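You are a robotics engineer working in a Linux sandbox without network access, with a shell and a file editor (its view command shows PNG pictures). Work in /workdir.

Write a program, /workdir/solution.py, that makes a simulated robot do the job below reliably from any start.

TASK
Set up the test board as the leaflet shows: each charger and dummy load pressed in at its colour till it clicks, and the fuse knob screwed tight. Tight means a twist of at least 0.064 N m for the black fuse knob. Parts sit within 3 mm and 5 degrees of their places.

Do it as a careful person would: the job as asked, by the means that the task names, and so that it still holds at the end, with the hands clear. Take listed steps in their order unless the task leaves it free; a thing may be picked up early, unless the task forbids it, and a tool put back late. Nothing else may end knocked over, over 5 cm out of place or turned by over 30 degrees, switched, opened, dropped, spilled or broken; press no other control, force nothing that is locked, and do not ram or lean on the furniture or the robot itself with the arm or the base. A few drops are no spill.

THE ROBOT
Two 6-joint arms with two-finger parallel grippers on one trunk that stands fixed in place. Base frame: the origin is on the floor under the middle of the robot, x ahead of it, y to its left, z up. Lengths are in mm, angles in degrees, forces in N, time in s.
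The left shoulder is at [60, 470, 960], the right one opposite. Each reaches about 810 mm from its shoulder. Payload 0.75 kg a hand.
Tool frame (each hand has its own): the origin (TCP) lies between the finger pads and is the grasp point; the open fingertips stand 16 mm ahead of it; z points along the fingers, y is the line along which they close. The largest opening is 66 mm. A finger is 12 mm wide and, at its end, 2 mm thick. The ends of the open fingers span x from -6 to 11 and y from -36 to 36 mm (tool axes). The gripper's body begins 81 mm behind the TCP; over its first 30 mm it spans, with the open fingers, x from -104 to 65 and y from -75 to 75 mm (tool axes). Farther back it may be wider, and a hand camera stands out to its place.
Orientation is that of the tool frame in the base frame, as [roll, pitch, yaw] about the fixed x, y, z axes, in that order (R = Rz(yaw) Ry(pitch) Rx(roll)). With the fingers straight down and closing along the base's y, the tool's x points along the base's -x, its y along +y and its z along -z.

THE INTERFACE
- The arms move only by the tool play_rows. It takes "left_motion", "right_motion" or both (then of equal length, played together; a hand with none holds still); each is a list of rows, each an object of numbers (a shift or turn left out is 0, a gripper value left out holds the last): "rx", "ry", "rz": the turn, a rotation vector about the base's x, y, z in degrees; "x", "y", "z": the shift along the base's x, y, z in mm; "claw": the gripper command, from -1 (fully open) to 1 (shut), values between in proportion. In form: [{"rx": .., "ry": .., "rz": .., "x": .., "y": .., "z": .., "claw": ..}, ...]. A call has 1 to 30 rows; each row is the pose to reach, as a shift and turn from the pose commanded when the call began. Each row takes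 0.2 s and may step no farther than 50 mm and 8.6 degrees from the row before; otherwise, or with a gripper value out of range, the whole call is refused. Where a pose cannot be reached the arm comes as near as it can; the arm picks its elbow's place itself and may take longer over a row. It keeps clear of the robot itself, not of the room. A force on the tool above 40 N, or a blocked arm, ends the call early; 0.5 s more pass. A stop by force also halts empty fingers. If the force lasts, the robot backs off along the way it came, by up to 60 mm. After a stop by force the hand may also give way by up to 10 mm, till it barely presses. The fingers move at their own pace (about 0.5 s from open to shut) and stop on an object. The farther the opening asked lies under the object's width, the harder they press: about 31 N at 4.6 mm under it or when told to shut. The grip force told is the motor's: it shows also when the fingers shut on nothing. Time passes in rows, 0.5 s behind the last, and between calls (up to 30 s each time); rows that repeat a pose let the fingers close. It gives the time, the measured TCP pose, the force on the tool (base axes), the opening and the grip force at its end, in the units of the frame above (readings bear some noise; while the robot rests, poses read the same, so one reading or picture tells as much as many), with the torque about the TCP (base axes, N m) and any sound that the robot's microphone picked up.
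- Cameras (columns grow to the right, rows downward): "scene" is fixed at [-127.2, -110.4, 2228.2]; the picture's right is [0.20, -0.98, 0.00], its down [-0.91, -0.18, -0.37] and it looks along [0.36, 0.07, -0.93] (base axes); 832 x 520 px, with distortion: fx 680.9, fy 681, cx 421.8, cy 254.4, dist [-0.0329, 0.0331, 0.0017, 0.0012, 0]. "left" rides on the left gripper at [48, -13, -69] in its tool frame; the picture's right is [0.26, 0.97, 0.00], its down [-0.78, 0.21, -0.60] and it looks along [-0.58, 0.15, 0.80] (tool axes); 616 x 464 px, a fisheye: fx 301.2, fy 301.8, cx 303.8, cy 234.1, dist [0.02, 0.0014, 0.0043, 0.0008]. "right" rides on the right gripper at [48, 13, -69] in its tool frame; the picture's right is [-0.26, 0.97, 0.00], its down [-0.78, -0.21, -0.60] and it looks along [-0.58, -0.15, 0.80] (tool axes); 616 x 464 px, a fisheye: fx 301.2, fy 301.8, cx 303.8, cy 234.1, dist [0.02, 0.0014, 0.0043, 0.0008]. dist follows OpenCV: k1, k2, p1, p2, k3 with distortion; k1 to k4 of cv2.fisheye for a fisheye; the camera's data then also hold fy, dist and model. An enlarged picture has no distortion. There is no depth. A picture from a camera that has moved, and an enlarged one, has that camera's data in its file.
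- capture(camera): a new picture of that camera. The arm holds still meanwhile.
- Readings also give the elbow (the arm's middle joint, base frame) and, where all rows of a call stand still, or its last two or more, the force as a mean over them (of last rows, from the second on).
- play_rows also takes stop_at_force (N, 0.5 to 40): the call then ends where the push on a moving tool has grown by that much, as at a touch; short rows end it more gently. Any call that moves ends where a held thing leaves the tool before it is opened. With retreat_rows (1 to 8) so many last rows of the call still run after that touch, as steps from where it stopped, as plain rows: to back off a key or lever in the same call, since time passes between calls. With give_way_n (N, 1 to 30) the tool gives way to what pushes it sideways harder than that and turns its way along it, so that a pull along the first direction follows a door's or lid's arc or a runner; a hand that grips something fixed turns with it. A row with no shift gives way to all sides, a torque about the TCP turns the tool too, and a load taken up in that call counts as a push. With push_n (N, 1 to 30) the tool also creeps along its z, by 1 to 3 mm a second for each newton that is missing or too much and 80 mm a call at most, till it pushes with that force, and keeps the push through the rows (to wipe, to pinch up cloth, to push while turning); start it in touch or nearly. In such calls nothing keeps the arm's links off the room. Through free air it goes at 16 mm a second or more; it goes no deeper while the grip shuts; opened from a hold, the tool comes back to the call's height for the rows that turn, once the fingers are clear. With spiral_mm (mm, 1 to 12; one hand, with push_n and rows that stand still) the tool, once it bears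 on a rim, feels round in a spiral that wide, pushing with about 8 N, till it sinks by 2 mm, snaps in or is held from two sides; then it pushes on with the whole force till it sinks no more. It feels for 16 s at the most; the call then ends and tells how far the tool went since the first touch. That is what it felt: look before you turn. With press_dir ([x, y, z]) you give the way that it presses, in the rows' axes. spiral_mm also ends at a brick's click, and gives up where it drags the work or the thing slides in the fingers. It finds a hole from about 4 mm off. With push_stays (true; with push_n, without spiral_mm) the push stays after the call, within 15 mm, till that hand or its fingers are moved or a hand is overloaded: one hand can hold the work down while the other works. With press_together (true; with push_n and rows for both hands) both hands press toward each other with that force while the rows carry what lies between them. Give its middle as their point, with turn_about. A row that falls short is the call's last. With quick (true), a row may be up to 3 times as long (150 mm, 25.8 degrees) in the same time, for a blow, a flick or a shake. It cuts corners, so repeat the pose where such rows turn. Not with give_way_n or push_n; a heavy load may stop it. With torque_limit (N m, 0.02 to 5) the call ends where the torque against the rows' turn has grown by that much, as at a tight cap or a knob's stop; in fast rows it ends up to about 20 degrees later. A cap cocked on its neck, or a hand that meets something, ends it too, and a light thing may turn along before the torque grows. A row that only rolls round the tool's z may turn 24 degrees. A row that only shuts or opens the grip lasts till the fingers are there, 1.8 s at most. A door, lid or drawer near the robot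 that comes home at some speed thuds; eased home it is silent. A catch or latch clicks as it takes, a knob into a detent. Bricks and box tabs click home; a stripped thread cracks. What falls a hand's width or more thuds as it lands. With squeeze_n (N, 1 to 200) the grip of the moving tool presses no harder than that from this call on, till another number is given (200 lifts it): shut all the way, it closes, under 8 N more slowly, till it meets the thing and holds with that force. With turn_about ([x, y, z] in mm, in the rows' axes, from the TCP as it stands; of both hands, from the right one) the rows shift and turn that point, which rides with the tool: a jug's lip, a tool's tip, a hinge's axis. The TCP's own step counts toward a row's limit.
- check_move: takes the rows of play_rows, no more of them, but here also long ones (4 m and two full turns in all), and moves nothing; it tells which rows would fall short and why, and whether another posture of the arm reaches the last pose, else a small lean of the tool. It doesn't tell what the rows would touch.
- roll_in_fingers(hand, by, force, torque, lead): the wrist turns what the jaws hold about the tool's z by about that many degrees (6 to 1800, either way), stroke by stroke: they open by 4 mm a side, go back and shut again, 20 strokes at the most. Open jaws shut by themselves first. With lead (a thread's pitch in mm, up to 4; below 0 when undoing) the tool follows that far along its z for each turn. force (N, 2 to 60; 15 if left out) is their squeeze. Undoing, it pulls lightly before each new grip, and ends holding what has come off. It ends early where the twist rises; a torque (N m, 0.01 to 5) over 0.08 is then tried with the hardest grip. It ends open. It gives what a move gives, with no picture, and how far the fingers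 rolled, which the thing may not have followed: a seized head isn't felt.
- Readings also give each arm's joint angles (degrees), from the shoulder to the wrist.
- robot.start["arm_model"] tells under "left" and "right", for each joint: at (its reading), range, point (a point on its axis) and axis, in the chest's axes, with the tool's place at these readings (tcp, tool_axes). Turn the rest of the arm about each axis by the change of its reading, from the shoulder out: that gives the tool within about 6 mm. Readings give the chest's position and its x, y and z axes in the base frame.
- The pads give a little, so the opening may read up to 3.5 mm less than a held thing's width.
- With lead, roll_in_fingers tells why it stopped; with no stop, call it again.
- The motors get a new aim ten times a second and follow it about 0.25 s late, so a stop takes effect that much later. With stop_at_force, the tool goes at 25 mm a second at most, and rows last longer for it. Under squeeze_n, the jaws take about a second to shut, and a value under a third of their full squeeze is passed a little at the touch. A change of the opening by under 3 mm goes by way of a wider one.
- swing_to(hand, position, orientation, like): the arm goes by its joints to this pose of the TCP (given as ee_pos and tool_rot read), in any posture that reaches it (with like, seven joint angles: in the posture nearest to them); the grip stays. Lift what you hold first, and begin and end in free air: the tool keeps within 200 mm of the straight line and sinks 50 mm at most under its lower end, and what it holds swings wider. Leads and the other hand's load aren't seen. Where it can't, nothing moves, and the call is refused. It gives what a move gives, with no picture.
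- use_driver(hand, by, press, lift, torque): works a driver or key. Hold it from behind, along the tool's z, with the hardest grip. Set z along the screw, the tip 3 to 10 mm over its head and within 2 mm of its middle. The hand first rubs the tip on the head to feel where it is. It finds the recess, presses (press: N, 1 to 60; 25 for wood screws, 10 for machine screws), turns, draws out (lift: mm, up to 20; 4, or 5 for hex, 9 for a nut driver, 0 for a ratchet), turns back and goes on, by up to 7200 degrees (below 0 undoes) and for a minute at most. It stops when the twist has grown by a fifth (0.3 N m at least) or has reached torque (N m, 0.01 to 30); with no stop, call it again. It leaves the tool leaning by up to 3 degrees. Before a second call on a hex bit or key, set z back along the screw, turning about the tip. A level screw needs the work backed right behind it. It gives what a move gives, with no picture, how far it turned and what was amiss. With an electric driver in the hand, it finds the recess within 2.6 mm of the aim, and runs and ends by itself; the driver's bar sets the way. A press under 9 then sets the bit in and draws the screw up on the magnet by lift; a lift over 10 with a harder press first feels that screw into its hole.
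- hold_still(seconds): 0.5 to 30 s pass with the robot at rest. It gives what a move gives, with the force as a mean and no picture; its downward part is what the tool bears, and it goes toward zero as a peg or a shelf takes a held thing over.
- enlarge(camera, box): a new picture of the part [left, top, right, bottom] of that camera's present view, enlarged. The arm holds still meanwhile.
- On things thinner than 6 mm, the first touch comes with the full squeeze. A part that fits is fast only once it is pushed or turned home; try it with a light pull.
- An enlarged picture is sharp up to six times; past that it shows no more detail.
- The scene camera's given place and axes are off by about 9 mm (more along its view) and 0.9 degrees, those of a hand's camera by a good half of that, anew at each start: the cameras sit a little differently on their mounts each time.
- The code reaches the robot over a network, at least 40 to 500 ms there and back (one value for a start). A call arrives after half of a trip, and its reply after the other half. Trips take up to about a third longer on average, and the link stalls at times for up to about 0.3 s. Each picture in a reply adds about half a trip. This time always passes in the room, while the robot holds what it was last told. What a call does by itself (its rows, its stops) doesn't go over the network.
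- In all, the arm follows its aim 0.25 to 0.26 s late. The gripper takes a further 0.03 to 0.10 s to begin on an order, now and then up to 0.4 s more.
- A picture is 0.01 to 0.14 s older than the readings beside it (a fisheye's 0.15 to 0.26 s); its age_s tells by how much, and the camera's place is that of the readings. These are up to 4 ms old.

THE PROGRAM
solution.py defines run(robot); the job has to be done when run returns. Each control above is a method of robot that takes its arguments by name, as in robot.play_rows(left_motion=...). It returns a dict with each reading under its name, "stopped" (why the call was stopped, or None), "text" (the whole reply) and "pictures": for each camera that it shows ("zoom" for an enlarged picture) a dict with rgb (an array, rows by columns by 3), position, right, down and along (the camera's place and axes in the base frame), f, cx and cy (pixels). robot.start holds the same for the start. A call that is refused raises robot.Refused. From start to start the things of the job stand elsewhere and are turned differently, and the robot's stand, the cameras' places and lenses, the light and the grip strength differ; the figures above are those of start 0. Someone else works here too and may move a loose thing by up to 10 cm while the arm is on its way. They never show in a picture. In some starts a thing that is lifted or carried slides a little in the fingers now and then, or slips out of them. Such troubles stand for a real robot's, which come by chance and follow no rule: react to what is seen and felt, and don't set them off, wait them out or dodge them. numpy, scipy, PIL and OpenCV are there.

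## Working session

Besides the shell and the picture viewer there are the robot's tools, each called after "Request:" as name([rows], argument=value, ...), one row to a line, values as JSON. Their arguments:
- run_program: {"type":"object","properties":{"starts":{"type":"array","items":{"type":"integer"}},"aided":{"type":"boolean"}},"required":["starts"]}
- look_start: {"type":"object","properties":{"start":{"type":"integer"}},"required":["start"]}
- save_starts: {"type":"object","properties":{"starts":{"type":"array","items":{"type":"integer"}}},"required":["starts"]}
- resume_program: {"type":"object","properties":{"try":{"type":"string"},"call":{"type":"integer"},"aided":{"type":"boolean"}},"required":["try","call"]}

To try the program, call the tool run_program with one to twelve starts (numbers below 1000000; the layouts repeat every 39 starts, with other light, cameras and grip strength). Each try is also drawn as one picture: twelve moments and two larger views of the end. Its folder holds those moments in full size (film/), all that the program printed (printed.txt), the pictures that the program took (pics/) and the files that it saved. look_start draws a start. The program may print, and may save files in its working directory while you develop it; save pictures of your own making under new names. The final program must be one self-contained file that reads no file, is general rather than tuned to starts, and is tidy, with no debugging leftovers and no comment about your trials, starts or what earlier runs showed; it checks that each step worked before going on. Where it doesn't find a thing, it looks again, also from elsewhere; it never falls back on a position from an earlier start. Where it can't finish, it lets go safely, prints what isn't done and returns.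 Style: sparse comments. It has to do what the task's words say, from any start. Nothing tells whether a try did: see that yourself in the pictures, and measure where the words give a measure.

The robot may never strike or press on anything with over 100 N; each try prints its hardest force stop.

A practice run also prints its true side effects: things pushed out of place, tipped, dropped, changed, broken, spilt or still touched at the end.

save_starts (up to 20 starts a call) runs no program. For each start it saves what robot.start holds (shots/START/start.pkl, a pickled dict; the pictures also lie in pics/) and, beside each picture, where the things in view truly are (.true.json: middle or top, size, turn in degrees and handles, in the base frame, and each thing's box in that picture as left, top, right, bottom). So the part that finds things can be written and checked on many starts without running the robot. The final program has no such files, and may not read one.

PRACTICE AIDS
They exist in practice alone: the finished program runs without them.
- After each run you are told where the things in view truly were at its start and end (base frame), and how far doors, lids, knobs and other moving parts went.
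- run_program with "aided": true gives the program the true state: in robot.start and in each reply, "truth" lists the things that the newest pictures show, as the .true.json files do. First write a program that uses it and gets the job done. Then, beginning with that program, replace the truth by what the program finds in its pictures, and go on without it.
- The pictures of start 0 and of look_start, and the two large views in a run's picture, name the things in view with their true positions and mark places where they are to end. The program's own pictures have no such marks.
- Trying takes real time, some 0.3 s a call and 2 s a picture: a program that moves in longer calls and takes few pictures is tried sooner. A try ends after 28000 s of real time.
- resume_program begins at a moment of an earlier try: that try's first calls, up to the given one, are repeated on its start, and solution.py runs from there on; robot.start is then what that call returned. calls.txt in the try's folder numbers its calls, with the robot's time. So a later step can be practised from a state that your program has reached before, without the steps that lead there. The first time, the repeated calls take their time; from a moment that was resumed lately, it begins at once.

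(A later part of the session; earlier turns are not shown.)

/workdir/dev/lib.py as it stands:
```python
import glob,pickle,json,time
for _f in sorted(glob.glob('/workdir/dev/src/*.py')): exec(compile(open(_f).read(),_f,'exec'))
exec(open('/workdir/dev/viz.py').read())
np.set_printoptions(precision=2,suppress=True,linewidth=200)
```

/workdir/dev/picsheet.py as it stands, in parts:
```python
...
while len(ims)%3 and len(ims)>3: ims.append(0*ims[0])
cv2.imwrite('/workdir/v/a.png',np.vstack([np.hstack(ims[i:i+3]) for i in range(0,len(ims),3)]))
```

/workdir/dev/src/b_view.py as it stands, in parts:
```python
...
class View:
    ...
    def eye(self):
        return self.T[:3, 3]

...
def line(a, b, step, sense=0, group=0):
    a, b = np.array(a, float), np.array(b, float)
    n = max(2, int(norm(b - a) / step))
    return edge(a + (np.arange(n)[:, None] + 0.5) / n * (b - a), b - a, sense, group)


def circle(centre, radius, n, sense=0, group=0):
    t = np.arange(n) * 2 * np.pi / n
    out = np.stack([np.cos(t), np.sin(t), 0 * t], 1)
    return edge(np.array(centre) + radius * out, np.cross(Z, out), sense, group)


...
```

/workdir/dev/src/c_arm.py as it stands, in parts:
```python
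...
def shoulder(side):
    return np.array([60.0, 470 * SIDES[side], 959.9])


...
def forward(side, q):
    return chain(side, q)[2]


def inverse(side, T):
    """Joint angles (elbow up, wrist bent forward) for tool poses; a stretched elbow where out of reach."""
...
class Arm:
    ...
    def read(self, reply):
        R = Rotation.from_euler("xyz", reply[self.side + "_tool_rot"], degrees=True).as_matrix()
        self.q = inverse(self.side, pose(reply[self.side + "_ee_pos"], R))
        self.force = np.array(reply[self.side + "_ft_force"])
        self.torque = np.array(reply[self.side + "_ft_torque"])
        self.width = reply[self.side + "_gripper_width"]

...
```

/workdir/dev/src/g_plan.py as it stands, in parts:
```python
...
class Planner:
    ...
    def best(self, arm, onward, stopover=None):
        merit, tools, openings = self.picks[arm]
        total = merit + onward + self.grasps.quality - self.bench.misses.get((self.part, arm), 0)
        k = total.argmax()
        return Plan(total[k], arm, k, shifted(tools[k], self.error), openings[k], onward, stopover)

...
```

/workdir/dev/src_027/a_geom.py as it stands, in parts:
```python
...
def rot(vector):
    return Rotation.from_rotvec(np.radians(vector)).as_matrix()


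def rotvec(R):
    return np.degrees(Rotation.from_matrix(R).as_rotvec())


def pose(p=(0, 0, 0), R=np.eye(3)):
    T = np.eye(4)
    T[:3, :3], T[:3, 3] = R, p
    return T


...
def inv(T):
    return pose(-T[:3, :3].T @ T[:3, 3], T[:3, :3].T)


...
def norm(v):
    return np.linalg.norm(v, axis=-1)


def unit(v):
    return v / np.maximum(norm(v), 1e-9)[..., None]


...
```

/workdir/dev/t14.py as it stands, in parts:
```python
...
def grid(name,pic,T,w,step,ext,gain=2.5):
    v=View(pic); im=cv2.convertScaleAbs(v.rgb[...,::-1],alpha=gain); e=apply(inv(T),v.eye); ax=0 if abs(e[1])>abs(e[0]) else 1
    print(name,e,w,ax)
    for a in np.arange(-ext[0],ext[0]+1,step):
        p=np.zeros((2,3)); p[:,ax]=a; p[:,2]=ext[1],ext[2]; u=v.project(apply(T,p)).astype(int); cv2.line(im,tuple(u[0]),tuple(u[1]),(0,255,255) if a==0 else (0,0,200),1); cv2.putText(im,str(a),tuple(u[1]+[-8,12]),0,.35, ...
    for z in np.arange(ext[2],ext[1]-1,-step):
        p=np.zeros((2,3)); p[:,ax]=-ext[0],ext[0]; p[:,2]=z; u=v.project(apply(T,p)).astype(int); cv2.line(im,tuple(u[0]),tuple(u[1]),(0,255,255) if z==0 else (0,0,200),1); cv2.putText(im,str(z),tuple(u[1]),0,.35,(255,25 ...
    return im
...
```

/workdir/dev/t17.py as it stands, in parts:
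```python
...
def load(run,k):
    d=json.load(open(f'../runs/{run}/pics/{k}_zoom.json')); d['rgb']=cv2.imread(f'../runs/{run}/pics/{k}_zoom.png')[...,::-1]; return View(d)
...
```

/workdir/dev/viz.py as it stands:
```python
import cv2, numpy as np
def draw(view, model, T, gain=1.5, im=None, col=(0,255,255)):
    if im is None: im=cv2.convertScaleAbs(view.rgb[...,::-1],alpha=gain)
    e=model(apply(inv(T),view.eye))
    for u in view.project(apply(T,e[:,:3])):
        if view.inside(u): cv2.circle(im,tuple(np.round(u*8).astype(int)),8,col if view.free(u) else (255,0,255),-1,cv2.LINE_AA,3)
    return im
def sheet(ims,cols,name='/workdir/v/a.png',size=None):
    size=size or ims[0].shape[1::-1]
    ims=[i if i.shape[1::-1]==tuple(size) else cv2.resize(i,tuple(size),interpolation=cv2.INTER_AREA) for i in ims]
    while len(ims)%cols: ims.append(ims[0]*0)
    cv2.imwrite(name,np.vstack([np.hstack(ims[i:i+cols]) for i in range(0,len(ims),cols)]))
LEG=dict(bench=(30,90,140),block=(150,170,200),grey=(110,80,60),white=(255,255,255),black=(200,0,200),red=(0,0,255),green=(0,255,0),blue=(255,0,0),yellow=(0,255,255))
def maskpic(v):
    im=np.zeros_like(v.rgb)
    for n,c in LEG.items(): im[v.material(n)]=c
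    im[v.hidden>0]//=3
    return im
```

View /workdir/runs/033_start121/film.png

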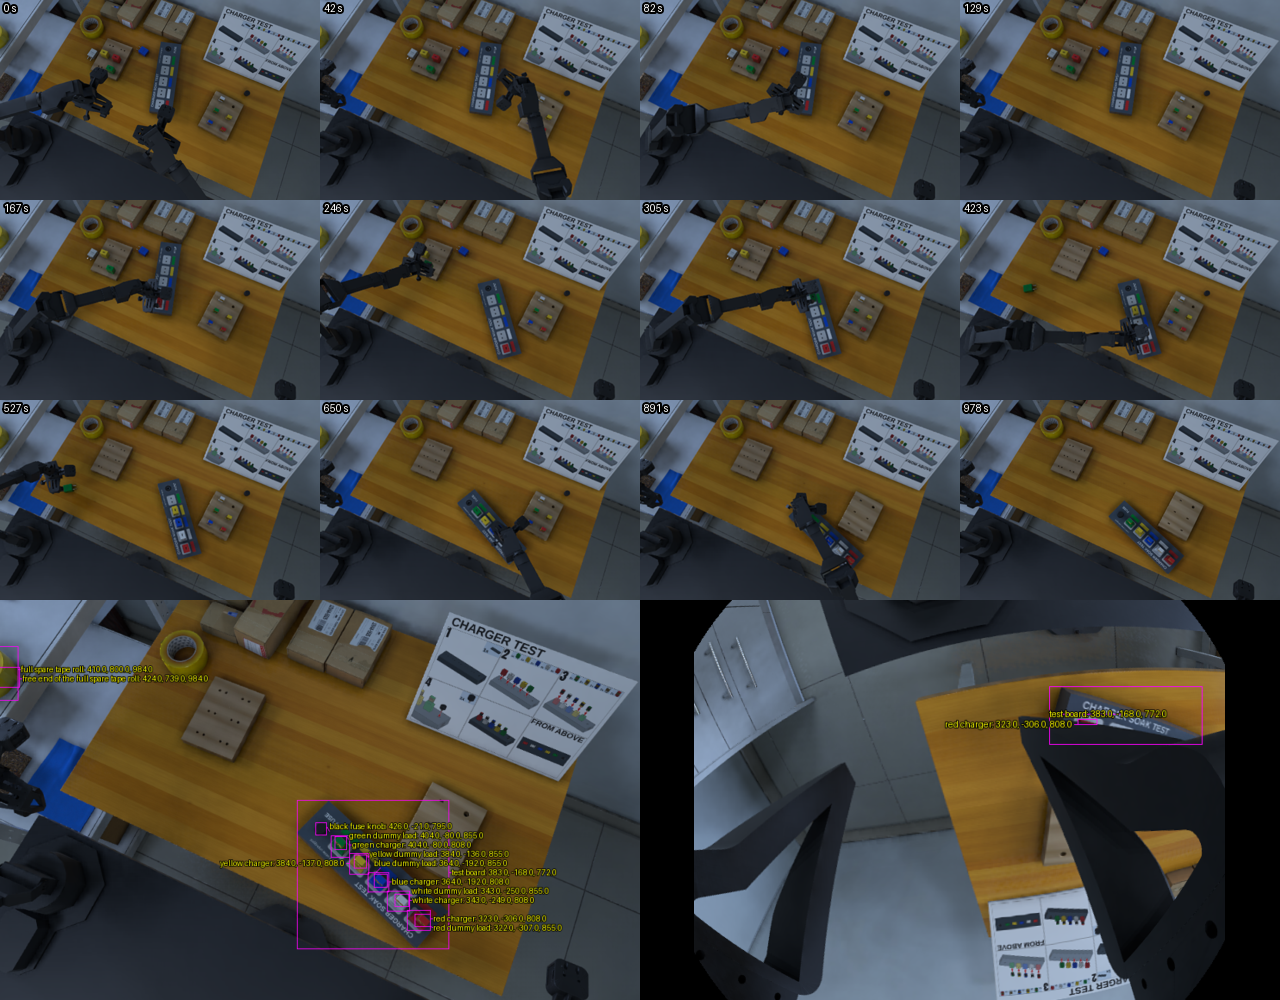

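```bash
cd /workdir/dev; cat > t60.py <<'EOF'
exec(open('/workdir/dev/lib.py').read())
import sys
np.set_printoptions(precision=2,suppress=True,linewidth=250,floatmode='fixed',sign=' ')
P=pickle.load(open(sys.argv[1]+'/plays.pkl','rb'))
for p in P:
    if float(sys.argv[2])<=p['t']<=float(sys.argv[3]):
        c=p['cs'][-1]; 
        print(p['t'],'/'.join(w[:6] for w in p['who'][2:]).ljust(14),'moved',np.clip(p['q']-p['q0'],-9.9,9.9),'c-q',c-p['q'],'sag',p['sag'],'fr',p['fr'][:5])
EOF
python3 t60.py ../runs/033_start121 250 305
```

```text
250 travel/insert  moved [-9.90  9.90 -9.90 -9.90  9.90  9.90] c-q [-0.10 -0.55 -1.48  0.19  0.36  0.10] sag [ 0.02 -1.00 -0.61  0.24 -0.01 -0.03] fr [ 0.28  0.55  0.43  0.08  0.15]
252 plug_i/insert  moved [ 0.44  1.20  1.62 -0.47 -3.47  0.04] c-q [ 0.19 -0.43 -0.87  0.18  0.20 -0.20] sag [ 0.15 -0.97 -0.98  0.27  0.17 -0.08] fr [ 0.28  0.55  0.43  0.08  0.15]
253 settle/enter   moved [-0.03 -0.07  0.65 -0.80 -0.48  0.04] c-q [ 0.10 -1.15 -1.74 -0.03  0.46  0.45] sag [ 0.07 -0.93 -1.09  0.26  0.24 -0.19] fr [ 0.19  0.59  0.32  0.08  0.09]
254 settle/enter   moved [-0.01  0.04 -0.10  0.15  0.05 -0.12] c-q [ 0.08 -1.27 -1.64  0.04  0.30  0.12] sag [ 0.07 -0.93 -1.09  0.19  0.35 -0.00] fr [ 0.19  0.59  0.32  0.16  0.08]
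255 settle/enter   moved [ 0.01 -0.02  0.01 -0.19 -0.01  0.65] c-q [ 0.05 -1.20 -1.87  0.02  0.35  0.15] sag [ 0.07 -0.93 -1.17  0.19  0.35 -0.00] fr [ 0.19  0.59  0.40  0.16  0.08]
256 settle/enter   moved [ 0.02  0.03 -0.26  0.31  0.00 -0.31] c-q [ 0.05 -1.26 -1.80 -0.13  0.34 -0.39] sag [ 0.07 -0.93 -1.28  0.18  0.35 -0.05] fr [ 0.19  0.59  0.50  0.16  0.08]
256 settle/enter   moved [-0.04 -0.01 -0.02 -0.40  0.46  0.37] c-q [ 0.10 -1.21 -1.27 -0.04 -0.12  0.15] sag [ 0.07 -0.93 -1.29  0.18  0.35 -0.09] fr [ 0.19  0.59  0.51  0.16  0.08]
258 settle/enter   moved [ 0.01  0.00 -0.04  0.12  0.01  0.09] c-q [ 0.06 -1.23 -1.25  0.04 -0.22  0.25] sag [ 0.07 -0.93 -1.29  0.16  0.35 -0.10] fr [ 0.19  0.59  0.51  0.19  0.08]
258 settle/enter   moved [-0.00 -0.06  0.10  0.32 -0.52 -1.02] c-q [ 0.07 -1.16 -1.39 -0.16 -0.01  0.05] sag [ 0.07 -0.93 -1.29  0.16  0.17 -0.07] fr [ 0.19  0.59  0.51  0.19  0.25]
259 settle/enter   moved [-0.01  0.09 -0.23 -0.02  0.53  0.28] c-q [ 0.07 -1.31 -1.05 -0.41 -0.34  0.73] sag [ 0.07 -0.93 -1.29  0.16  0.20  0.07] fr [ 0.19  0.59  0.51  0.19  0.23]
260 settle/enter   moved [ 0.02 -0.02 -0.07 -0.07 -0.12  0.39] c-q [ 0.05 -1.20 -1.21 -0.52 -0.24  0.63] sag [ 0.07 -0.93 -1.29  0.03  0.20  0.25] fr [ 0.19  0.59  0.51  0.27  0.23]
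261 settle/enter   moved [-0.03 -0.02 -0.40 -0.31 -0.03 -0.18] c-q [ 0.10 -1.20 -0.88 -0.35 -0.25  0.45] sag [ 0.07 -0.93 -1.29 -0.07  0.13  0.27] fr [ 0.19  0.59  0.51  0.27  0.27]
262 settle/enter   moved [ 0.05  0.38 -0.04 -0.05  0.31  1.06] c-q [ 0.01 -0.69 -0.44 -0.02 -0.22  0.25] sag [ 0.07 -0.93 -1.29 -0.07  0.09  0.27] fr [ 0.19  0.59  0.51  0.27  0.27]
264 enter/plug_i   moved [ 0.01  0.22 -0.07  0.06 -0.16  0.05] c-q [ 0.06 -0.30 -1.09 -0.13  0.25  0.09] sag [ 0.07 -1.01 -1.17 -0.07  0.09  0.14] fr [ 0.19  0.52  0.63  0.27  0.27]
265 sink/plug_i    moved [-0.02  0.32  0.02 -0.01 -0.44 -0.01] c-q [ 0.09 -0.24 -0.01 -0.43 -0.99  0.50] sag [ 0.07 -1.01 -1.17 -0.07  0.09  0.14] fr [ 0.19  0.52  0.63  0.27  0.27]
266 _rc/work       moved [-0.01  0.03 -0.04  0.01  0.01 -0.01] c-q [ 0.10 -0.27  0.03 -0.44 -1.00  0.51] sag [ 0.07 -1.01 -1.17 -0.07  0.09  0.14] fr [ 0.19  0.52  0.63  0.27  0.27]
267 _rc/work       moved [-0.05 -0.36 -1.91  0.09  2.67 -0.18] c-q [ 0.11 -2.43 -0.66  0.23 -0.74 -0.05] sag [ 0.07 -1.01 -1.17 -0.07  0.09  0.14] fr [ 0.19  0.52  0.63  0.27  0.27]
269 _rc/work       moved [ 0.03 -1.03 -1.21  0.60  2.26 -0.13] c-q [ 0.07 -2.44 -0.93 -0.21 -0.49 -0.16] sag [ 0.07 -1.01 -1.17 -0.07  0.09  0.14] fr [ 0.19  0.52  0.63  0.27  0.27]
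270 _rc/work       moved [-0.01 -0.86 -3.27 -0.21  4.19 -0.24] c-q [ 0.06 -2.63 -0.43 -0.33 -0.85 -0.25] sag [ 0.07 -1.01 -1.17 -0.07  0.09  0.14] fr [ 0.19  0.52  0.63  0.27  0.27]
272 travel/insert  moved [ 0.02 -0.41  6.31  0.57 -6.25 -0.53] c-q [-0.26 -1.76 -0.90  0.18 -0.22 -0.50] sag [ 0.07 -1.01 -1.17 -0.07  0.09  0.14] fr [ 0.19  0.52  0.63  0.27  0.27]
274 plug_i/insert  moved [-0.17  1.65  1.31 -0.09 -3.78 -0.99] c-q [-0.30 -0.70 -0.56 -0.27 -0.23  0.38] sag [-0.05 -0.83 -1.48 -0.09  0.06 -0.22] fr [ 0.19  0.52  0.63  0.27  0.27]
275 settle/enter   moved [ 0.00  0.05 -0.29 -0.15  0.66  0.05] c-q [-0.07 -1.25 -1.09  0.09 -0.13 -0.14] sag [-0.07 -0.92 -1.38 -0.06  0.05 -0.08] fr [ 0.21  0.43  0.68  0.24  0.27]
276 settle/enter   moved [ 0.02  0.14 -1.10 -0.07  0.33  0.44] c-q [-0.09 -1.35 -0.28  0.01 -0.72  0.42] sag [-0.07 -0.92 -1.38 -0.06 -0.11 -0.08] fr [ 0.21  0.43  0.68  0.24  0.11]
277 settle/enter   moved [ 0.01 -0.11  0.45 -0.29 -0.23  0.39] c-q [-0.08 -1.10 -0.51  0.23 -0.05  0.22] sag [-0.07 -0.92 -1.38 -0.06 -0.28 -0.03] fr [ 0.21  0.43  0.68  0.24  0.27]
278 settle/enter   moved [-0.01 -0.02  0.10  0.02  0.02 -0.01] c-q [-0.06 -1.19 -0.31  0.45 -0.30 -0.56] sag [-0.07 -0.92 -1.31 -0.06 -0.28 -0.06] fr [ 0.21  0.43  0.68  0.24  0.27]
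279 settle/enter   moved [ 0.03  0.00  0.08  0.20 -0.09 -0.20] c-q [-0.10 -0.38 -1.28  0.42  0.34 -0.52] sag [-0.07 -0.92 -1.20  0.04 -0.28 -0.13] fr [ 0.21  0.43  0.68  0.27  0.27]
280 settle/enter   moved [-0.02  0.03  0.38  0.15 -0.11 -0.19] c-q [-0.05 -1.15 -0.59 -0.07 -0.05  0.04] sag [-0.07 -0.83 -1.20  0.07 -0.16 -0.14] fr [ 0.21  0.51  0.68  0.27  0.27]
281 enter/plug_i   moved [-0.01  0.75 -0.31  0.09  0.06 -0.04] c-q [-0.06 -0.54 -0.91 -0.02 -0.22 -0.10] sag [-0.07 -0.83 -1.22  0.07 -0.16 -0.14] fr [ 0.21  0.51  0.66  0.27  0.27]
282 sink/plug_i    moved [-0.01 -0.04  0.36 -0.02 -0.93  0.05] c-q [-0.05  0.03 -0.62 -0.22 -0.25  0.21] sag [-0.07 -0.83 -1.22  0.07 -0.16 -0.14] fr [ 0.21  0.51  0.66  0.27  0.27]
283 _rc/work       moved [-0.01  0.01  0.00  0.01 -0.01 -0.02] c-q [-0.04  0.02 -0.62 -0.23 -0.24  0.23] sag [-0.07 -0.83 -1.22  0.07 -0.16 -0.14] fr [ 0.21  0.51  0.66  0.27  0.27]
284 _rc/work       moved [-0.08  0.06 -2.05  0.38  2.17 -0.49] c-q [-0.00 -2.69 -0.55  0.06 -0.51 -0.12] sag [-0.07 -0.83 -1.22  0.07 -0.16 -0.14] fr [ 0.21  0.51  0.66  0.27  0.27]
286 _rc/work       moved [ 0.03 -1.21 -1.15 -0.51  2.40  0.46] c-q [-0.04 -2.56 -0.79  0.15 -0.43 -0.09] sag [-0.07 -0.83 -1.22  0.07 -0.16 -0.14] fr [ 0.21  0.51  0.66  0.27  0.27]
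287 _rc/work       moved [-0.02 -1.39 -2.18  1.04  3.40 -0.86] c-q [-0.03 -2.31 -1.24 -0.17 -0.07 -0.17] sag [-0.07 -0.83 -1.22  0.07 -0.16 -0.14] fr [ 0.21  0.51  0.66  0.27  0.27]
289 travel/insert  moved [ 0.01 -0.19  4.80 -0.82 -5.35  0.55] c-q [ 0.23 -1.80 -0.01 -0.10 -0.50  0.62] sag [-0.07 -0.83 -1.22  0.07 -0.16 -0.14] fr [ 0.21  0.51  0.66  0.27  0.27]
291 plug_i/insert  moved [ 0.07  0.58  4.69  0.24 -6.75  0.42] c-q [-0.07 -0.69 -0.02 -0.41 -0.51  0.58] sag [ 0.00 -0.84 -0.75  0.16 -0.22  0.21] fr [ 0.21  0.51  0.66  0.27  0.27]
292 settle/enter   moved [-0.04  0.09 -0.54 -0.84  0.42  0.53] c-q [ 0.04 -2.19 -0.16 -0.17 -0.66  0.42] sag [ 0.00 -1.04 -0.69 -0.09 -0.24  0.24] fr [ 0.21  0.51  0.66  0.27  0.27]
293 settle/enter   moved [-0.02 -0.01 -0.87  0.39  1.14 -0.30] c-q [ 0.02 -1.39  0.17  0.20 -0.98 -0.18] sag [ 0.00 -1.11 -0.69 -0.02 -0.24  0.18] fr [ 0.21  0.58  0.66  0.21  0.27]
294 settle/enter   moved [ 0.04 -0.07  0.32 -0.07 -0.90  0.53] c-q [-0.04 -1.33  0.58  0.05 -0.85  0.24] sag [ 0.00 -1.11 -0.69 -0.02 -0.59  0.16] fr [ 0.21  0.58  0.66  0.21  0.08]
295 settle/enter   moved [-0.03  0.15  0.72  0.35 -0.26 -0.57] c-q [ 0.03 -0.68 -0.08 -0.37 -0.39 -0.04] sag [ 0.00 -1.11 -0.48 -0.02 -0.65  0.08] fr [ 0.21  0.58  0.68  0.21  0.14]
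296 settle/enter   moved [-0.00  0.08 -0.27 -0.49 -0.14  0.02] c-q [ 0.00 -2.35 -0.30  0.05 -0.51  0.10] sag [ 0.00 -1.12 -0.58 -0.02 -0.65  0.12] fr [ 0.21  0.57  0.58  0.21  0.14]
297 settle/enter   moved [ 0.02  0.00 -0.28  0.67  0.58  0.11] c-q [-0.02 -2.39 -0.29 -0.18 -0.71  0.01] sag [ 0.00 -1.20 -0.58  0.08 -0.65  0.12] fr [ 0.21  0.65  0.58  0.11  0.14]
298 settle/enter   moved [-0.03 -0.02 -0.35 -0.61 -0.13 -0.26] c-q [ 0.03 -1.49 -0.23  0.05 -0.59 -0.07] sag [ 0.00 -1.23 -0.58 -0.05 -0.72  0.12] fr [ 0.21  0.69  0.58  0.08  0.08]
299 settle/enter   moved [ 0.04 -0.02  0.23  0.49 -0.39  0.14] c-q [-0.04 -1.50  0.33 -0.12 -0.33 -0.02] sag [ 0.00 -1.23 -0.58  0.01 -0.72  0.12] fr [ 0.21  0.69  0.58  0.08  0.08]
300 settle/enter   moved [ 0.00 -0.04  0.12 -0.51  0.20 -0.08] c-q [ 0.00 -1.48 -0.58 -0.01 -0.08  0.20] sag [ 0.00 -1.23 -0.46 -0.06 -0.72  0.12] fr [ 0.21  0.69  0.68  0.08  0.08]
300 settle/enter   moved [-0.03 -0.05  1.32  0.24 -0.80 -0.01] c-q [ 0.03 -1.46 -0.72 -0.26  0.27  0.82] sag [ 0.00 -1.23 -0.46 -0.01 -0.52  0.12] fr [ 0.21  0.69  0.68  0.08  0.27]
302 settle/enter   moved [ 0.01 -0.15 -0.15 -0.18 -0.37 -0.16] c-q [-0.01 -2.58 -0.64  0.16 -0.61 -0.15] sag [ 0.00 -1.23 -0.79 -0.01 -0.52  0.30] fr [ 0.21  0.69  0.35  0.08  0.27]
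302 settle/enter   moved [-0.00 -0.15 -0.45 -0.20  0.65  1.06] c-q [ 0.00 -2.53 -0.34  0.19 -0.56  0.07] sag [ 0.00 -1.32 -0.79 -0.01 -0.46  0.26] fr [ 0.21  0.77  0.35  0.08  0.21]
304 enter/plug_i   moved [ 0.01  0.54  0.03  0.12 -0.68 -0.09] c-q [-0.01 -0.39 -0.82 -0.14  0.11  0.17] sag [ 0.00 -1.32 -0.79 -0.01 -0.56  0.07] fr [ 0.21  0.77  0.35  0.08  0.10]
305 sink/plug_i    moved [-0.02  0.37 -0.15  0.12 -0.84 -0.08] c-q [ 0.03 -0.27  0.12 -0.31 -1.01  0.44] sag [ 0.00 -1.32 -0.79 -0.01 -0.56  0.07] fr [ 0.21  0.77  0.35  0.08  0.10]
```

```bash
cd /workdir/dev; cat > t61.py <<'EOF'
exec(open('/workdir/dev/lib.py').read())
import sys
import matplotlib; matplotlib.use('Agg'); import matplotlib.pyplot as plt
np.set_printoptions(precision=2,suppress=True,linewidth=250,floatmode='fixed',sign=' ')
P=pickle.load(open(sys.argv[1]+'/plays.pkl','rb'))
D=np.array([np.delete(p['joints'],2)-p['q'] for p in P if p['joints']]); print(D.mean(0),D.std(0))
fig,ax=plt.subplots(6,1,figsize=(16,13))
for p in P:
    free=not any(w in('haul','press','relax','sink','reseat') for w in p['who']) and p['who'][0]=='follow'
    if not free: continue
    m=p['q']-p['q0']; e=p['cs'][-1]-p['q']; cs=np.vstack([p['c0'],p['cs']]); 
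    for j in range(6):
        big=np.abs(m).max()>4
        d=np.diff(cs[:,j]); d=d[np.abs(d)>.05]; w=np.sign(d[-1]) if big and len(d) else np.sign(m[j])*(abs(m[j])>.12)
        ax[j].plot(p['t'],e[j],'o' if big else '.',color={1:'r',-1:'b',0:'0.6'}[w],mfc='none' if big else None)
for j in range(6): ax[j].grid(); ax[j].set_ylabel(str(j))
plt.tight_layout(); plt.savefig('/workdir/v/a.png',dpi=80)
EOF
python3 t61.py ../runs/033_start121
```

```text
Traceback (most recent call last):
  File "/workdir/dev/t61.py", line 3, in <module>
    import matplotlib; matplotlib.use('Agg'); import matplotlib.pyplot as plt
    ^^^^^^^^^^^^^^^^^
ModuleNotFoundError: No module named 'matplotlib'
```

View /workdir/v/a.png

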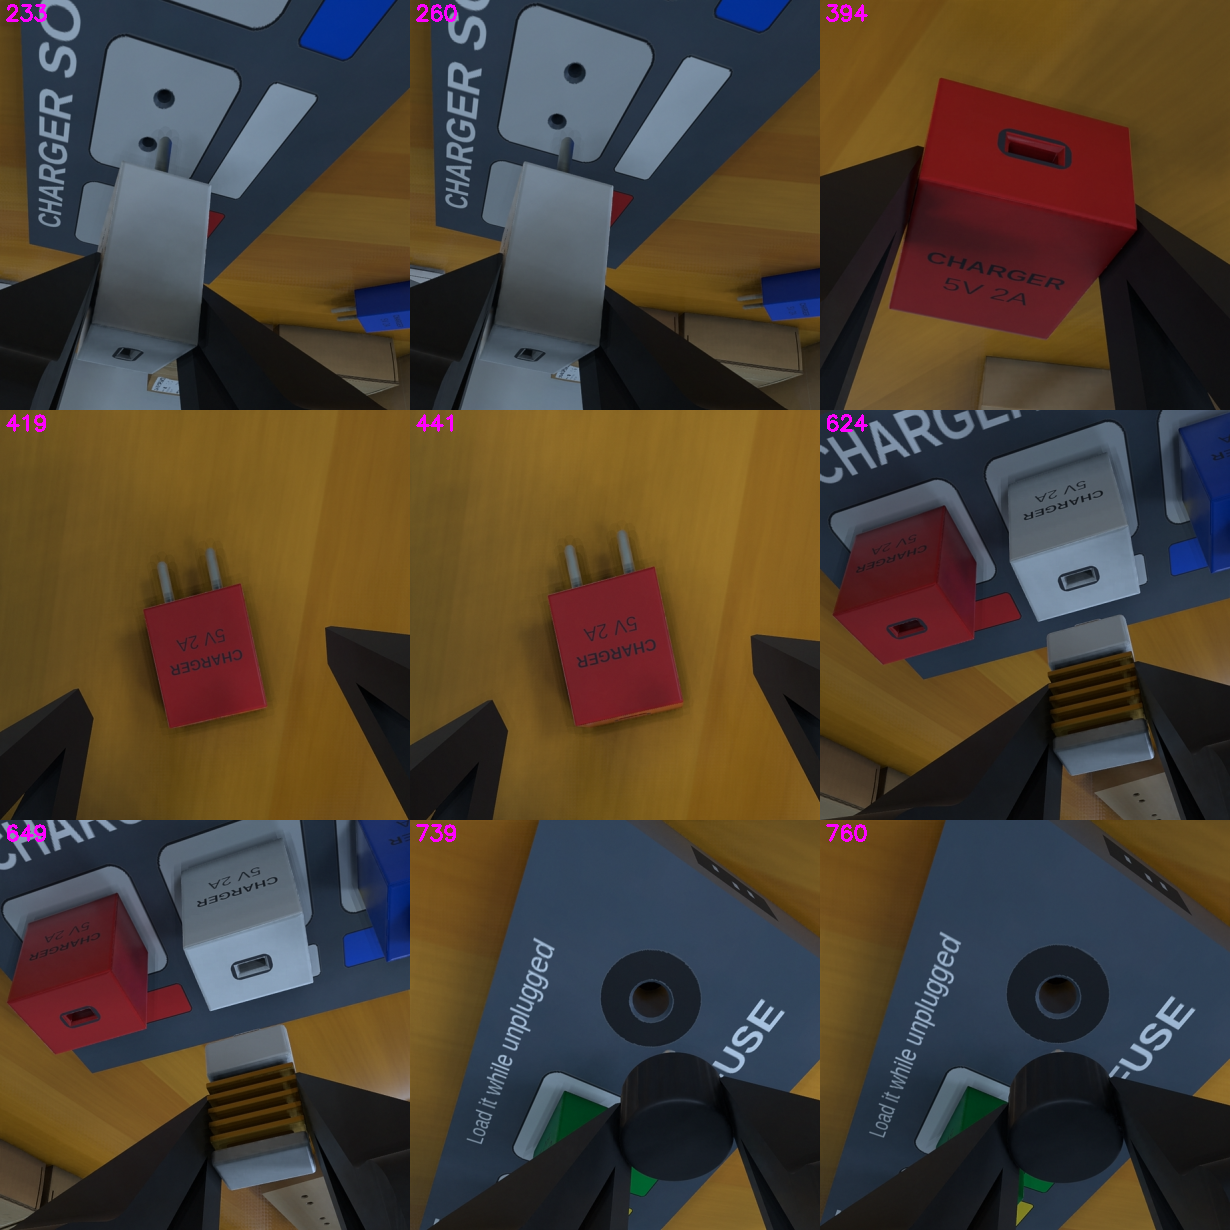

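```bash
cd /workdir/dev; cat > t61.py <<'EOF'
exec(open('/workdir/dev/lib.py').read())
import sys
np.set_printoptions(precision=2,suppress=True,linewidth=250,floatmode='fixed',sign=' ')
P=pickle.load(open(sys.argv[1]+'/plays.pkl','rb'))
D=np.array([np.delete(p['joints'],2)-p['q'] for p in P if p['joints']]); print(D.mean(0),D.std(0))
im=np.full((1200,1500,3),255,np.uint8); tmax=P[-1]['t']
for j in range(6):
    for g in range(-2,2): cv2.line(im,(0,int(200*j+70-g*45)),(1500,int(200*j+70-g*45)),(0,0,0) if g==0 else (210,210,210),1)
for p in P:
    free=not any(w in('haul','press','relax','sink','reseat') for w in p['who']) and p['who'][0]=='follow'
    if not free: continue
    m=p['q']-p['q0']; e=p['cs'][-1]-p['q']; cs=np.vstack([p['c0'],p['cs']]); 
    cv2.circle(im,(int(p['t']/tmax*1490),3),2,(0,160,0) if p['side']=='left' else (0,0,0),-1)
    for j in range(6):
        big=np.abs(m).max()>4
        d=np.diff(cs[:,j]); d=d[np.abs(d)>.05]; w=np.sign(d[-1]) if big and len(d) else np.sign(m[j])*(abs(m[j])>.12)
        cv2.circle(im,(int(p['t']/tmax*1490),int(200*j+70-e[j]*45)),4 if big else 2,{1:(0,0,255),-1:(255,0,0),0:(150,150,150)}[w],1 if big else -1)
cv2.imwrite('/workdir/v/a.png',im)
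EOF
python3 t61.py ../runs/033_start121
```

```text
[39.45  0.10 -0.11  1.57  0.04 -1.15] [ 47.98   0.05   0.07  42.98   0.08  75.66]
```

View /workdir/v/a.png

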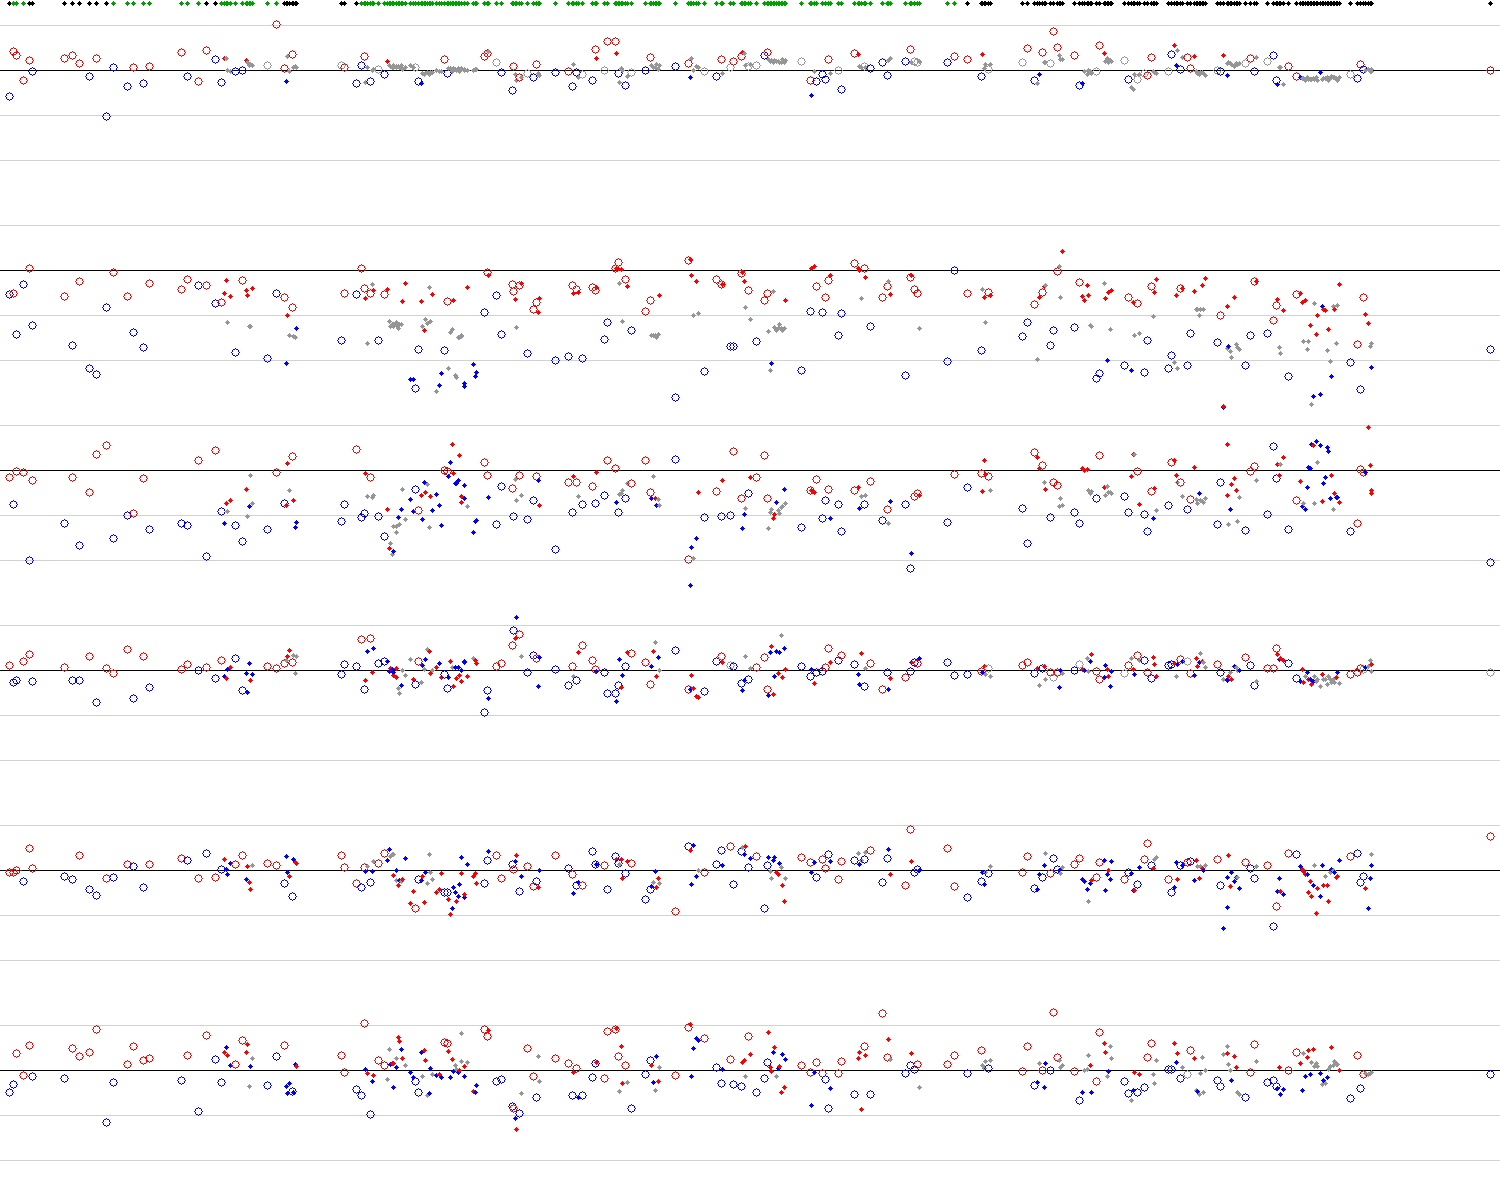

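```bash
cd /workdir/dev; cat > t62.py <<'EOF'
exec(open('/workdir/dev/lib.py').read())
import sys
np.set_printoptions(precision=2,suppress=True,linewidth=250,floatmode='fixed',sign=' ')
P=pickle.load(open('../runs/033_start121/plays.pkl','rb'))
F=[p for p in P if not any(w in('haul','press','relax','sink','reseat','_rc','lift') for w in p['who']) and p['who'][0]=='follow']
print(len(F))
def coords(side,c):
    T=forward(side,c); r=Rotation.from_matrix(T[:3,:3]); qu=r.as_quat(); 
    return T
rows=[]
for p in F:
    c=p['cs'][-1]; T=forward(p['side'],c); n=p['q']-c
    G=[]
    for k in range(6):
        d=np.eye(6)[k]*1e-3; G.append((inverse(p['side'],pose(T[:3,3]+d[:3],rot(d[3:])@T[:3,:3]))-c)/1e-3)
    rows.append((T,n,np.array(G).T,p))
N=np.array([r[1] for r in rows]); G=np.array([r[2] for r in rows])
# scatter against sensitivity
for j in (0,2,3,4,5):
    for name,s in (('pos',norm(G[:,j,:3])),('rot',norm(G[:,j,3:]))):
        o=np.argsort(s); print(j,name,[(round(s[k].mean(),2),round(N[k,j].std(),2)) for k in np.array_split(o,5)])
print(np.corrcoef(N.T))
# periodic scan on position coordinates
for k in range(3):
    u=np.array([r[0][k,3] for r in rows]); best=[]
    for step in np.r_[0.25:5:0.002]:
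        A=np.stack([(G[:,3:,k]*f(2*np.pi*u/step)[:,None]).ravel() for f in(np.sin,np.cos)],1); y=N[:,3:].ravel()
        best.append((1-((y-A@np.linalg.lstsq(A,y,rcond=None)[0])**2).sum()/(y**2).sum(),step))
    print(k,sorted(best)[-3:])
EOF
python3 t62.py
```

```text
295
0 pos [(np.float64(0.1), np.float64(0.15)), (np.float64(0.1), np.float64(0.16)), (np.float64(0.11), np.float64(0.19)), (np.float64(0.13), np.float64(0.23)), (np.float64(0.2), np.float64(0.35))]
0 rot [(np.float64(0.33), np.float64(0.17)), (np.float64(0.35), np.float64(0.15)), (np.float64(0.37), np.float64(0.19)), (np.float64(0.43), np.float64(0.23)), (np.float64(0.65), np.float64(0.35))]
2 pos [(np.float64(0.24), np.float64(0.41)), (np.float64(0.3), np.float64(0.4)), (np.float64(0.45), np.float64(0.57)), (np.float64(0.57), np.float64(0.63)), (np.float64(0.69), np.float64(0.73))]
2 rot [(np.float64(0.72), np.float64(0.42)), (np.float64(1.0), np.float64(0.4)), (np.float64(1.42), np.float64(0.63)), (np.float64(1.76), np.float64(0.56)), (np.float64(2.36), np.float64(0.73))]
3 pos [(np.float64(0.01), np.float64(0.16)), (np.float64(0.02), np.float64(0.19)), (np.float64(0.06), np.float64(0.26)), (np.float64(0.09), np.float64(0.25)), (np.float64(0.23), np.float64(0.47))]
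3 rot [(np.float64(0.99), np.float64(0.2)), (np.float64(1.13), np.float64(0.2)), (np.float64(1.36), np.float64(0.23)), (np.float64(1.77), np.float64(0.29)), (np.float64(2.53), np.float64(0.44))]
4 pos [(np.float64(0.15), np.float64(0.24)), (np.float64(0.2), np.float64(0.23)), (np.float64(0.25), np.float64(0.38)), (np.float64(0.3), np.float64(0.34)), (np.float64(0.35), np.float64(0.35))]
4 rot [(np.float64(1.12), np.float64(0.23)), (np.float64(1.48), np.float64(0.24)), (np.float64(1.78), np.float64(0.39)), (np.float64(2.01), np.float64(0.33)), (np.float64(2.15), np.float64(0.35))]
5 pos [(np.float64(0.11), np.float64(0.35)), (np.float64(0.14), np.float64(0.34)), (np.float64(0.15), np.float64(0.35)), (np.float64(0.19), np.float64(0.41)), (np.float64(0.31), np.float64(0.6))]
5 rot [(np.float64(1.17), np.float64(0.3)), (np.float64(1.35), np.float64(0.37)), (np.float64(1.61), np.float64(0.42)), (np.float64(1.94), np.float64(0.43)), (np.float64(2.71), np.float64(0.56))]
[[ 1.00  0.06 -0.10 -0.23  0.13  0.43]
 [ 0.06  1.00 -0.30 -0.06  0.41 -0.00]
 [-0.10 -0.30  1.00  0.01 -0.64 -0.17]
 [-0.23 -0.06  0.01  1.00 -0.05 -0.68]
 [ 0.13  0.41 -0.64 -0.05  1.00  0.12]
 [ 0.43 -0.00 -0.17 -0.68  0.12  1.00]]
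0 [(np.float64(0.027679938182526564), np.float64(2.0920000000000014)), (np.float64(0.02933430703291562), np.float64(2.0900000000000016)), (np.float64(0.0413504513503451), np.float64(0.42400000000000015))]
1 [(np.float64(0.023801964443944), np.float64(0.7840000000000005)), (np.float64(0.025813637380965093), np.float64(0.7420000000000004)), (np.float64(0.029909466122705397), np.float64(1.5500000000000012))]
2 [(np.float64(0.03457045533740832), np.float64(1.1740000000000008)), (np.float64(0.035128224583025225), np.float64(1.1020000000000008)), (np.float64(0.04304277820468616), np.float64(0.8820000000000006))]
```

```bash
cd /workdir/dev; cat >> t62.py <<'EOF'
def reps(R):
    r=Rotation.from_matrix(R); q=r.as_quat(); q=q*np.sign(q[np.abs(q).argmax()])
    return dict(euler=r.as_euler('xyz'),rotvec=r.as_rotvec(),quat=q,mat=R.ravel())
for name in('euler','rotvec','quat','mat'):
    U=np.array([reps(r[0][:3,:3])[name] for r in rows])
    dU=np.array([[(reps(rot(a*1e-4)@r[0][:3,:3])[name]-u)/1e-4 for a in np.eye(3)] for r,u in zip(rows,U)])
    B=np.array([g[:,3:]@np.linalg.pinv(d.T) for g,d in zip(G,dU)]); w=1/norm(G[:,3:,3:])
    for k in range(U.shape[1]):
        best=[]
        for step in 1/np.r_[30:600:0.05]:
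            A=np.stack([(w*B[:,3:,k]*f(2*np.pi*U[:,k]/step)[:,None]).ravel() for f in(np.sin,np.cos)],1); y=(w*N[:,3:]).ravel()
            best.append((round(1-((y-A@np.linalg.lstsq(A,y,rcond=None)[0])**2).sum()/(y**2).sum(),3),round(step,5)))
        print(name,k,np.array(sorted(best)[-1]).tolist())
EOF
python3 t62.py | tail -19
```

```text
euler 0 [0.022, 0.00866]
euler 1 [0.025, 0.00641]
euler 2 [0.024, 0.00574]
rotvec 0 [0.027, 0.00205]
rotvec 1 [0.027, 0.0031]
rotvec 2 [0.018, 0.00202]
quat 0 [0.045, 0.01538]
quat 1 [0.037, 0.03101]
quat 2 [0.038, 0.02519]
quat 3 [0.021, 0.02674]
mat 0 [0.027, 0.00167]
mat 1 [0.04, 0.02304]
mat 2 [0.026, 0.00233]
mat 3 [0.037, 0.03322]
mat 4 [0.022, 0.0311]
mat 5 [0.017, 0.00264]
mat 6 [0.031, 0.01528]
mat 7 [0.025, 0.00887]
mat 8 [0.03, 0.0154]
```

```bash
cd /workdir/dev; cat > t63.py <<'EOF'
exec(open('t62.py').read().split('# scatter')[0])
def cart(side,a,b):
    A,B=forward(side,a),forward(side,b); return np.r_[B[:3,3]-A[:3,3],rotvec(B[:3,:3]@A[:3,:3].T)]
small=np.array([np.abs(r[3]['q']-r[3]['q0']).max()<4 for r in rows])
for label,sel in (('small',small),('big',~small)):
  for j in (3,4,5):
    A=[];y=[]
    for (T,n,g,p),s in zip(rows,sel):
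        if not s: continue
        cs=np.vstack([p['c0'],p['cs']]); d=np.diff(cs,axis=0); d=d[np.abs(d).max(1)>1e-9]; last=d[-1] if len(d) else np.zeros(6)
        dc=np.linalg.solve(g,last); sat=lambda v,m: v*min(1,m/max(norm(v),1e-9))
        e=np.linalg.solve(g,n)
        prev=p['q0']-p['c0']
        A.append([1,np.tanh(last[j]/.1),g[j,:3]@sat(dc[:3],1),g[j,3:]@sat(dc[3:],.3),prev[j],g[j,2],g[j,:3]@unit((T[:3,3]-shoulder(p['side']))*(1,1,0))]); y.append(n[j])
    A=np.array(A);y=np.array(y); co=np.linalg.lstsq(A,y,rcond=None)[0]; se=np.sqrt(np.diag(np.linalg.inv(A.T@A)))*(y-A@co).std()
    print(label,j,len(y),co,'se',se,y.std().round(2),(y-A@co).std().round(2))
# size of the error against the size of the step
S=[];E=[]
for (T,n,g,p) in rows:
    d=cart(p['side'],p['c0'],p['cs'][-1]); S.append((norm(d[:3]),norm(d[3:]))); E.append(norm((n/norm(g[:,3:]))[3:])/3**.5)
S=np.array(S);E=np.array(E)
for k in(0,1): print([(S[i,k].mean().round(2).item(),np.sqrt((E[i]**2).mean()).round(2).item()) for i in np.array_split(np.argsort(S[:,k]),8)])
EOF
python3 t63.py
```

```text
295
small 3 193 [ 0.01  0.03 -1.21 -0.67  0.37  0.42  0.06] se [ 0.02  0.03  0.36  0.14  0.06  0.45  0.46] 0.28 0.23
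small 4 193 [-0.15 -0.04 -0.46 -0.24  0.38  0.28  0.75] se [ 0.09  0.03  0.21  0.10  0.06  0.66  0.22] 0.32 0.27
small 5 193 [-0.00 -0.16 -0.93 -0.53  0.38  0.53 -0.61] se [ 0.02  0.03  0.26  0.11  0.04  0.42  0.34] 0.37 0.24
big 3 102 [-0.01 -0.07 -0.89 -0.55 -0.05  1.29 -0.54] se [ 0.03  0.03  0.47  0.16  0.09  0.63  0.83] 0.31 0.23
big 4 102 [-0.08 -0.09  0.11 -0.63  0.05  0.75 -0.22] se [ 0.12  0.05  0.34  0.19  0.09  0.75  0.27] 0.34 0.3
big 5 102 [-0.02 -0.23 -1.00 -0.67  0.03  0.53 -0.51] se [ 0.03  0.05  0.44  0.16  0.07  0.85  0.87] 0.51 0.32
[(1.42, 0.2), (3.89, 0.19), (7.03, 0.21), (11.73, 0.18), (18.56, 0.18), (33.21, 0.21), (130.31, 0.25), (413.18, 0.26)]
[(0.29, 0.19), (0.57, 0.2), (0.78, 0.19), (1.0, 0.2), (1.32, 0.21), (1.92, 0.16), (21.6, 0.26), (98.88, 0.26)]
```

```bash
which gcc cc g++ clang; python3 -c "import numba" ; python3 -c "import mujoco"; nproc; cd /workdir; python3 - <<'EOF'
import pickle
st=pickle.load(open('/workdir/shots/0/start.pkl','rb')); print(st['arm_model']['left'])
EOF
```

```text
2
{'at': [5.58, -14.95, 0.0, 107.63, 0.06, 88.44, 5.52], 'range': [[-175.0, 175.0], [-104.0, 70.0], [0.0, 0.0], [2.0, 178.0], [-175.0, 175.0], [-105.0, 126.0], [-175.0, 175.0]], 'point': [[60.0, 470.0, -48.0], [60.0, 470.0, 0.0], [60.0, 470.0, 0.0], [40.2, 471.9, 305.2], [239.1, 452.5, 295.9], [338.5, 442.8, 291.2], [336.4, 442.9, 186.5]], 'axis': [[0.0, 0.0, -1.0], [0.0972, 0.9953, 0.0], [0.0, 0.0, 0.0], [0.0972, 0.9953, 0.0], [-0.9942, 0.0971, 0.0466], [0.0972, 0.9953, -0.001], [0.0194, -0.0009, 0.9998]], 'slides': [False, False, False, False, False, False, False], 'tcp': [334.7, 443.0, 91.5], 'tool_axes': [[-0.9998, 0.0002, 0.0186], [0.0003, 1.0, 0.0009], [-0.0186, 0.0009, -0.9998]]}which: no gcc in (/usr/local/sbin:/usr/local/bin:/usr/sbin:/usr/bin:/sbin:/bin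)
which: no cc in (/usr/local/sbin:/usr/local/bin:/usr/sbin:/usr/bin:/sbin:/bin)
which: no g++ in (/usr/local/sbin:/usr/local/bin:/usr/sbin:/usr/bin:/sbin:/bin)
which: no clang in (/usr/local/sbin:/usr/local/bin:/usr/sbin:/usr/bin:/sbin:/bin)
Traceback (most recent call last):
  File "<string>", line 1, in <module>
    import numba
ModuleNotFoundError: No module named 'numba'
```

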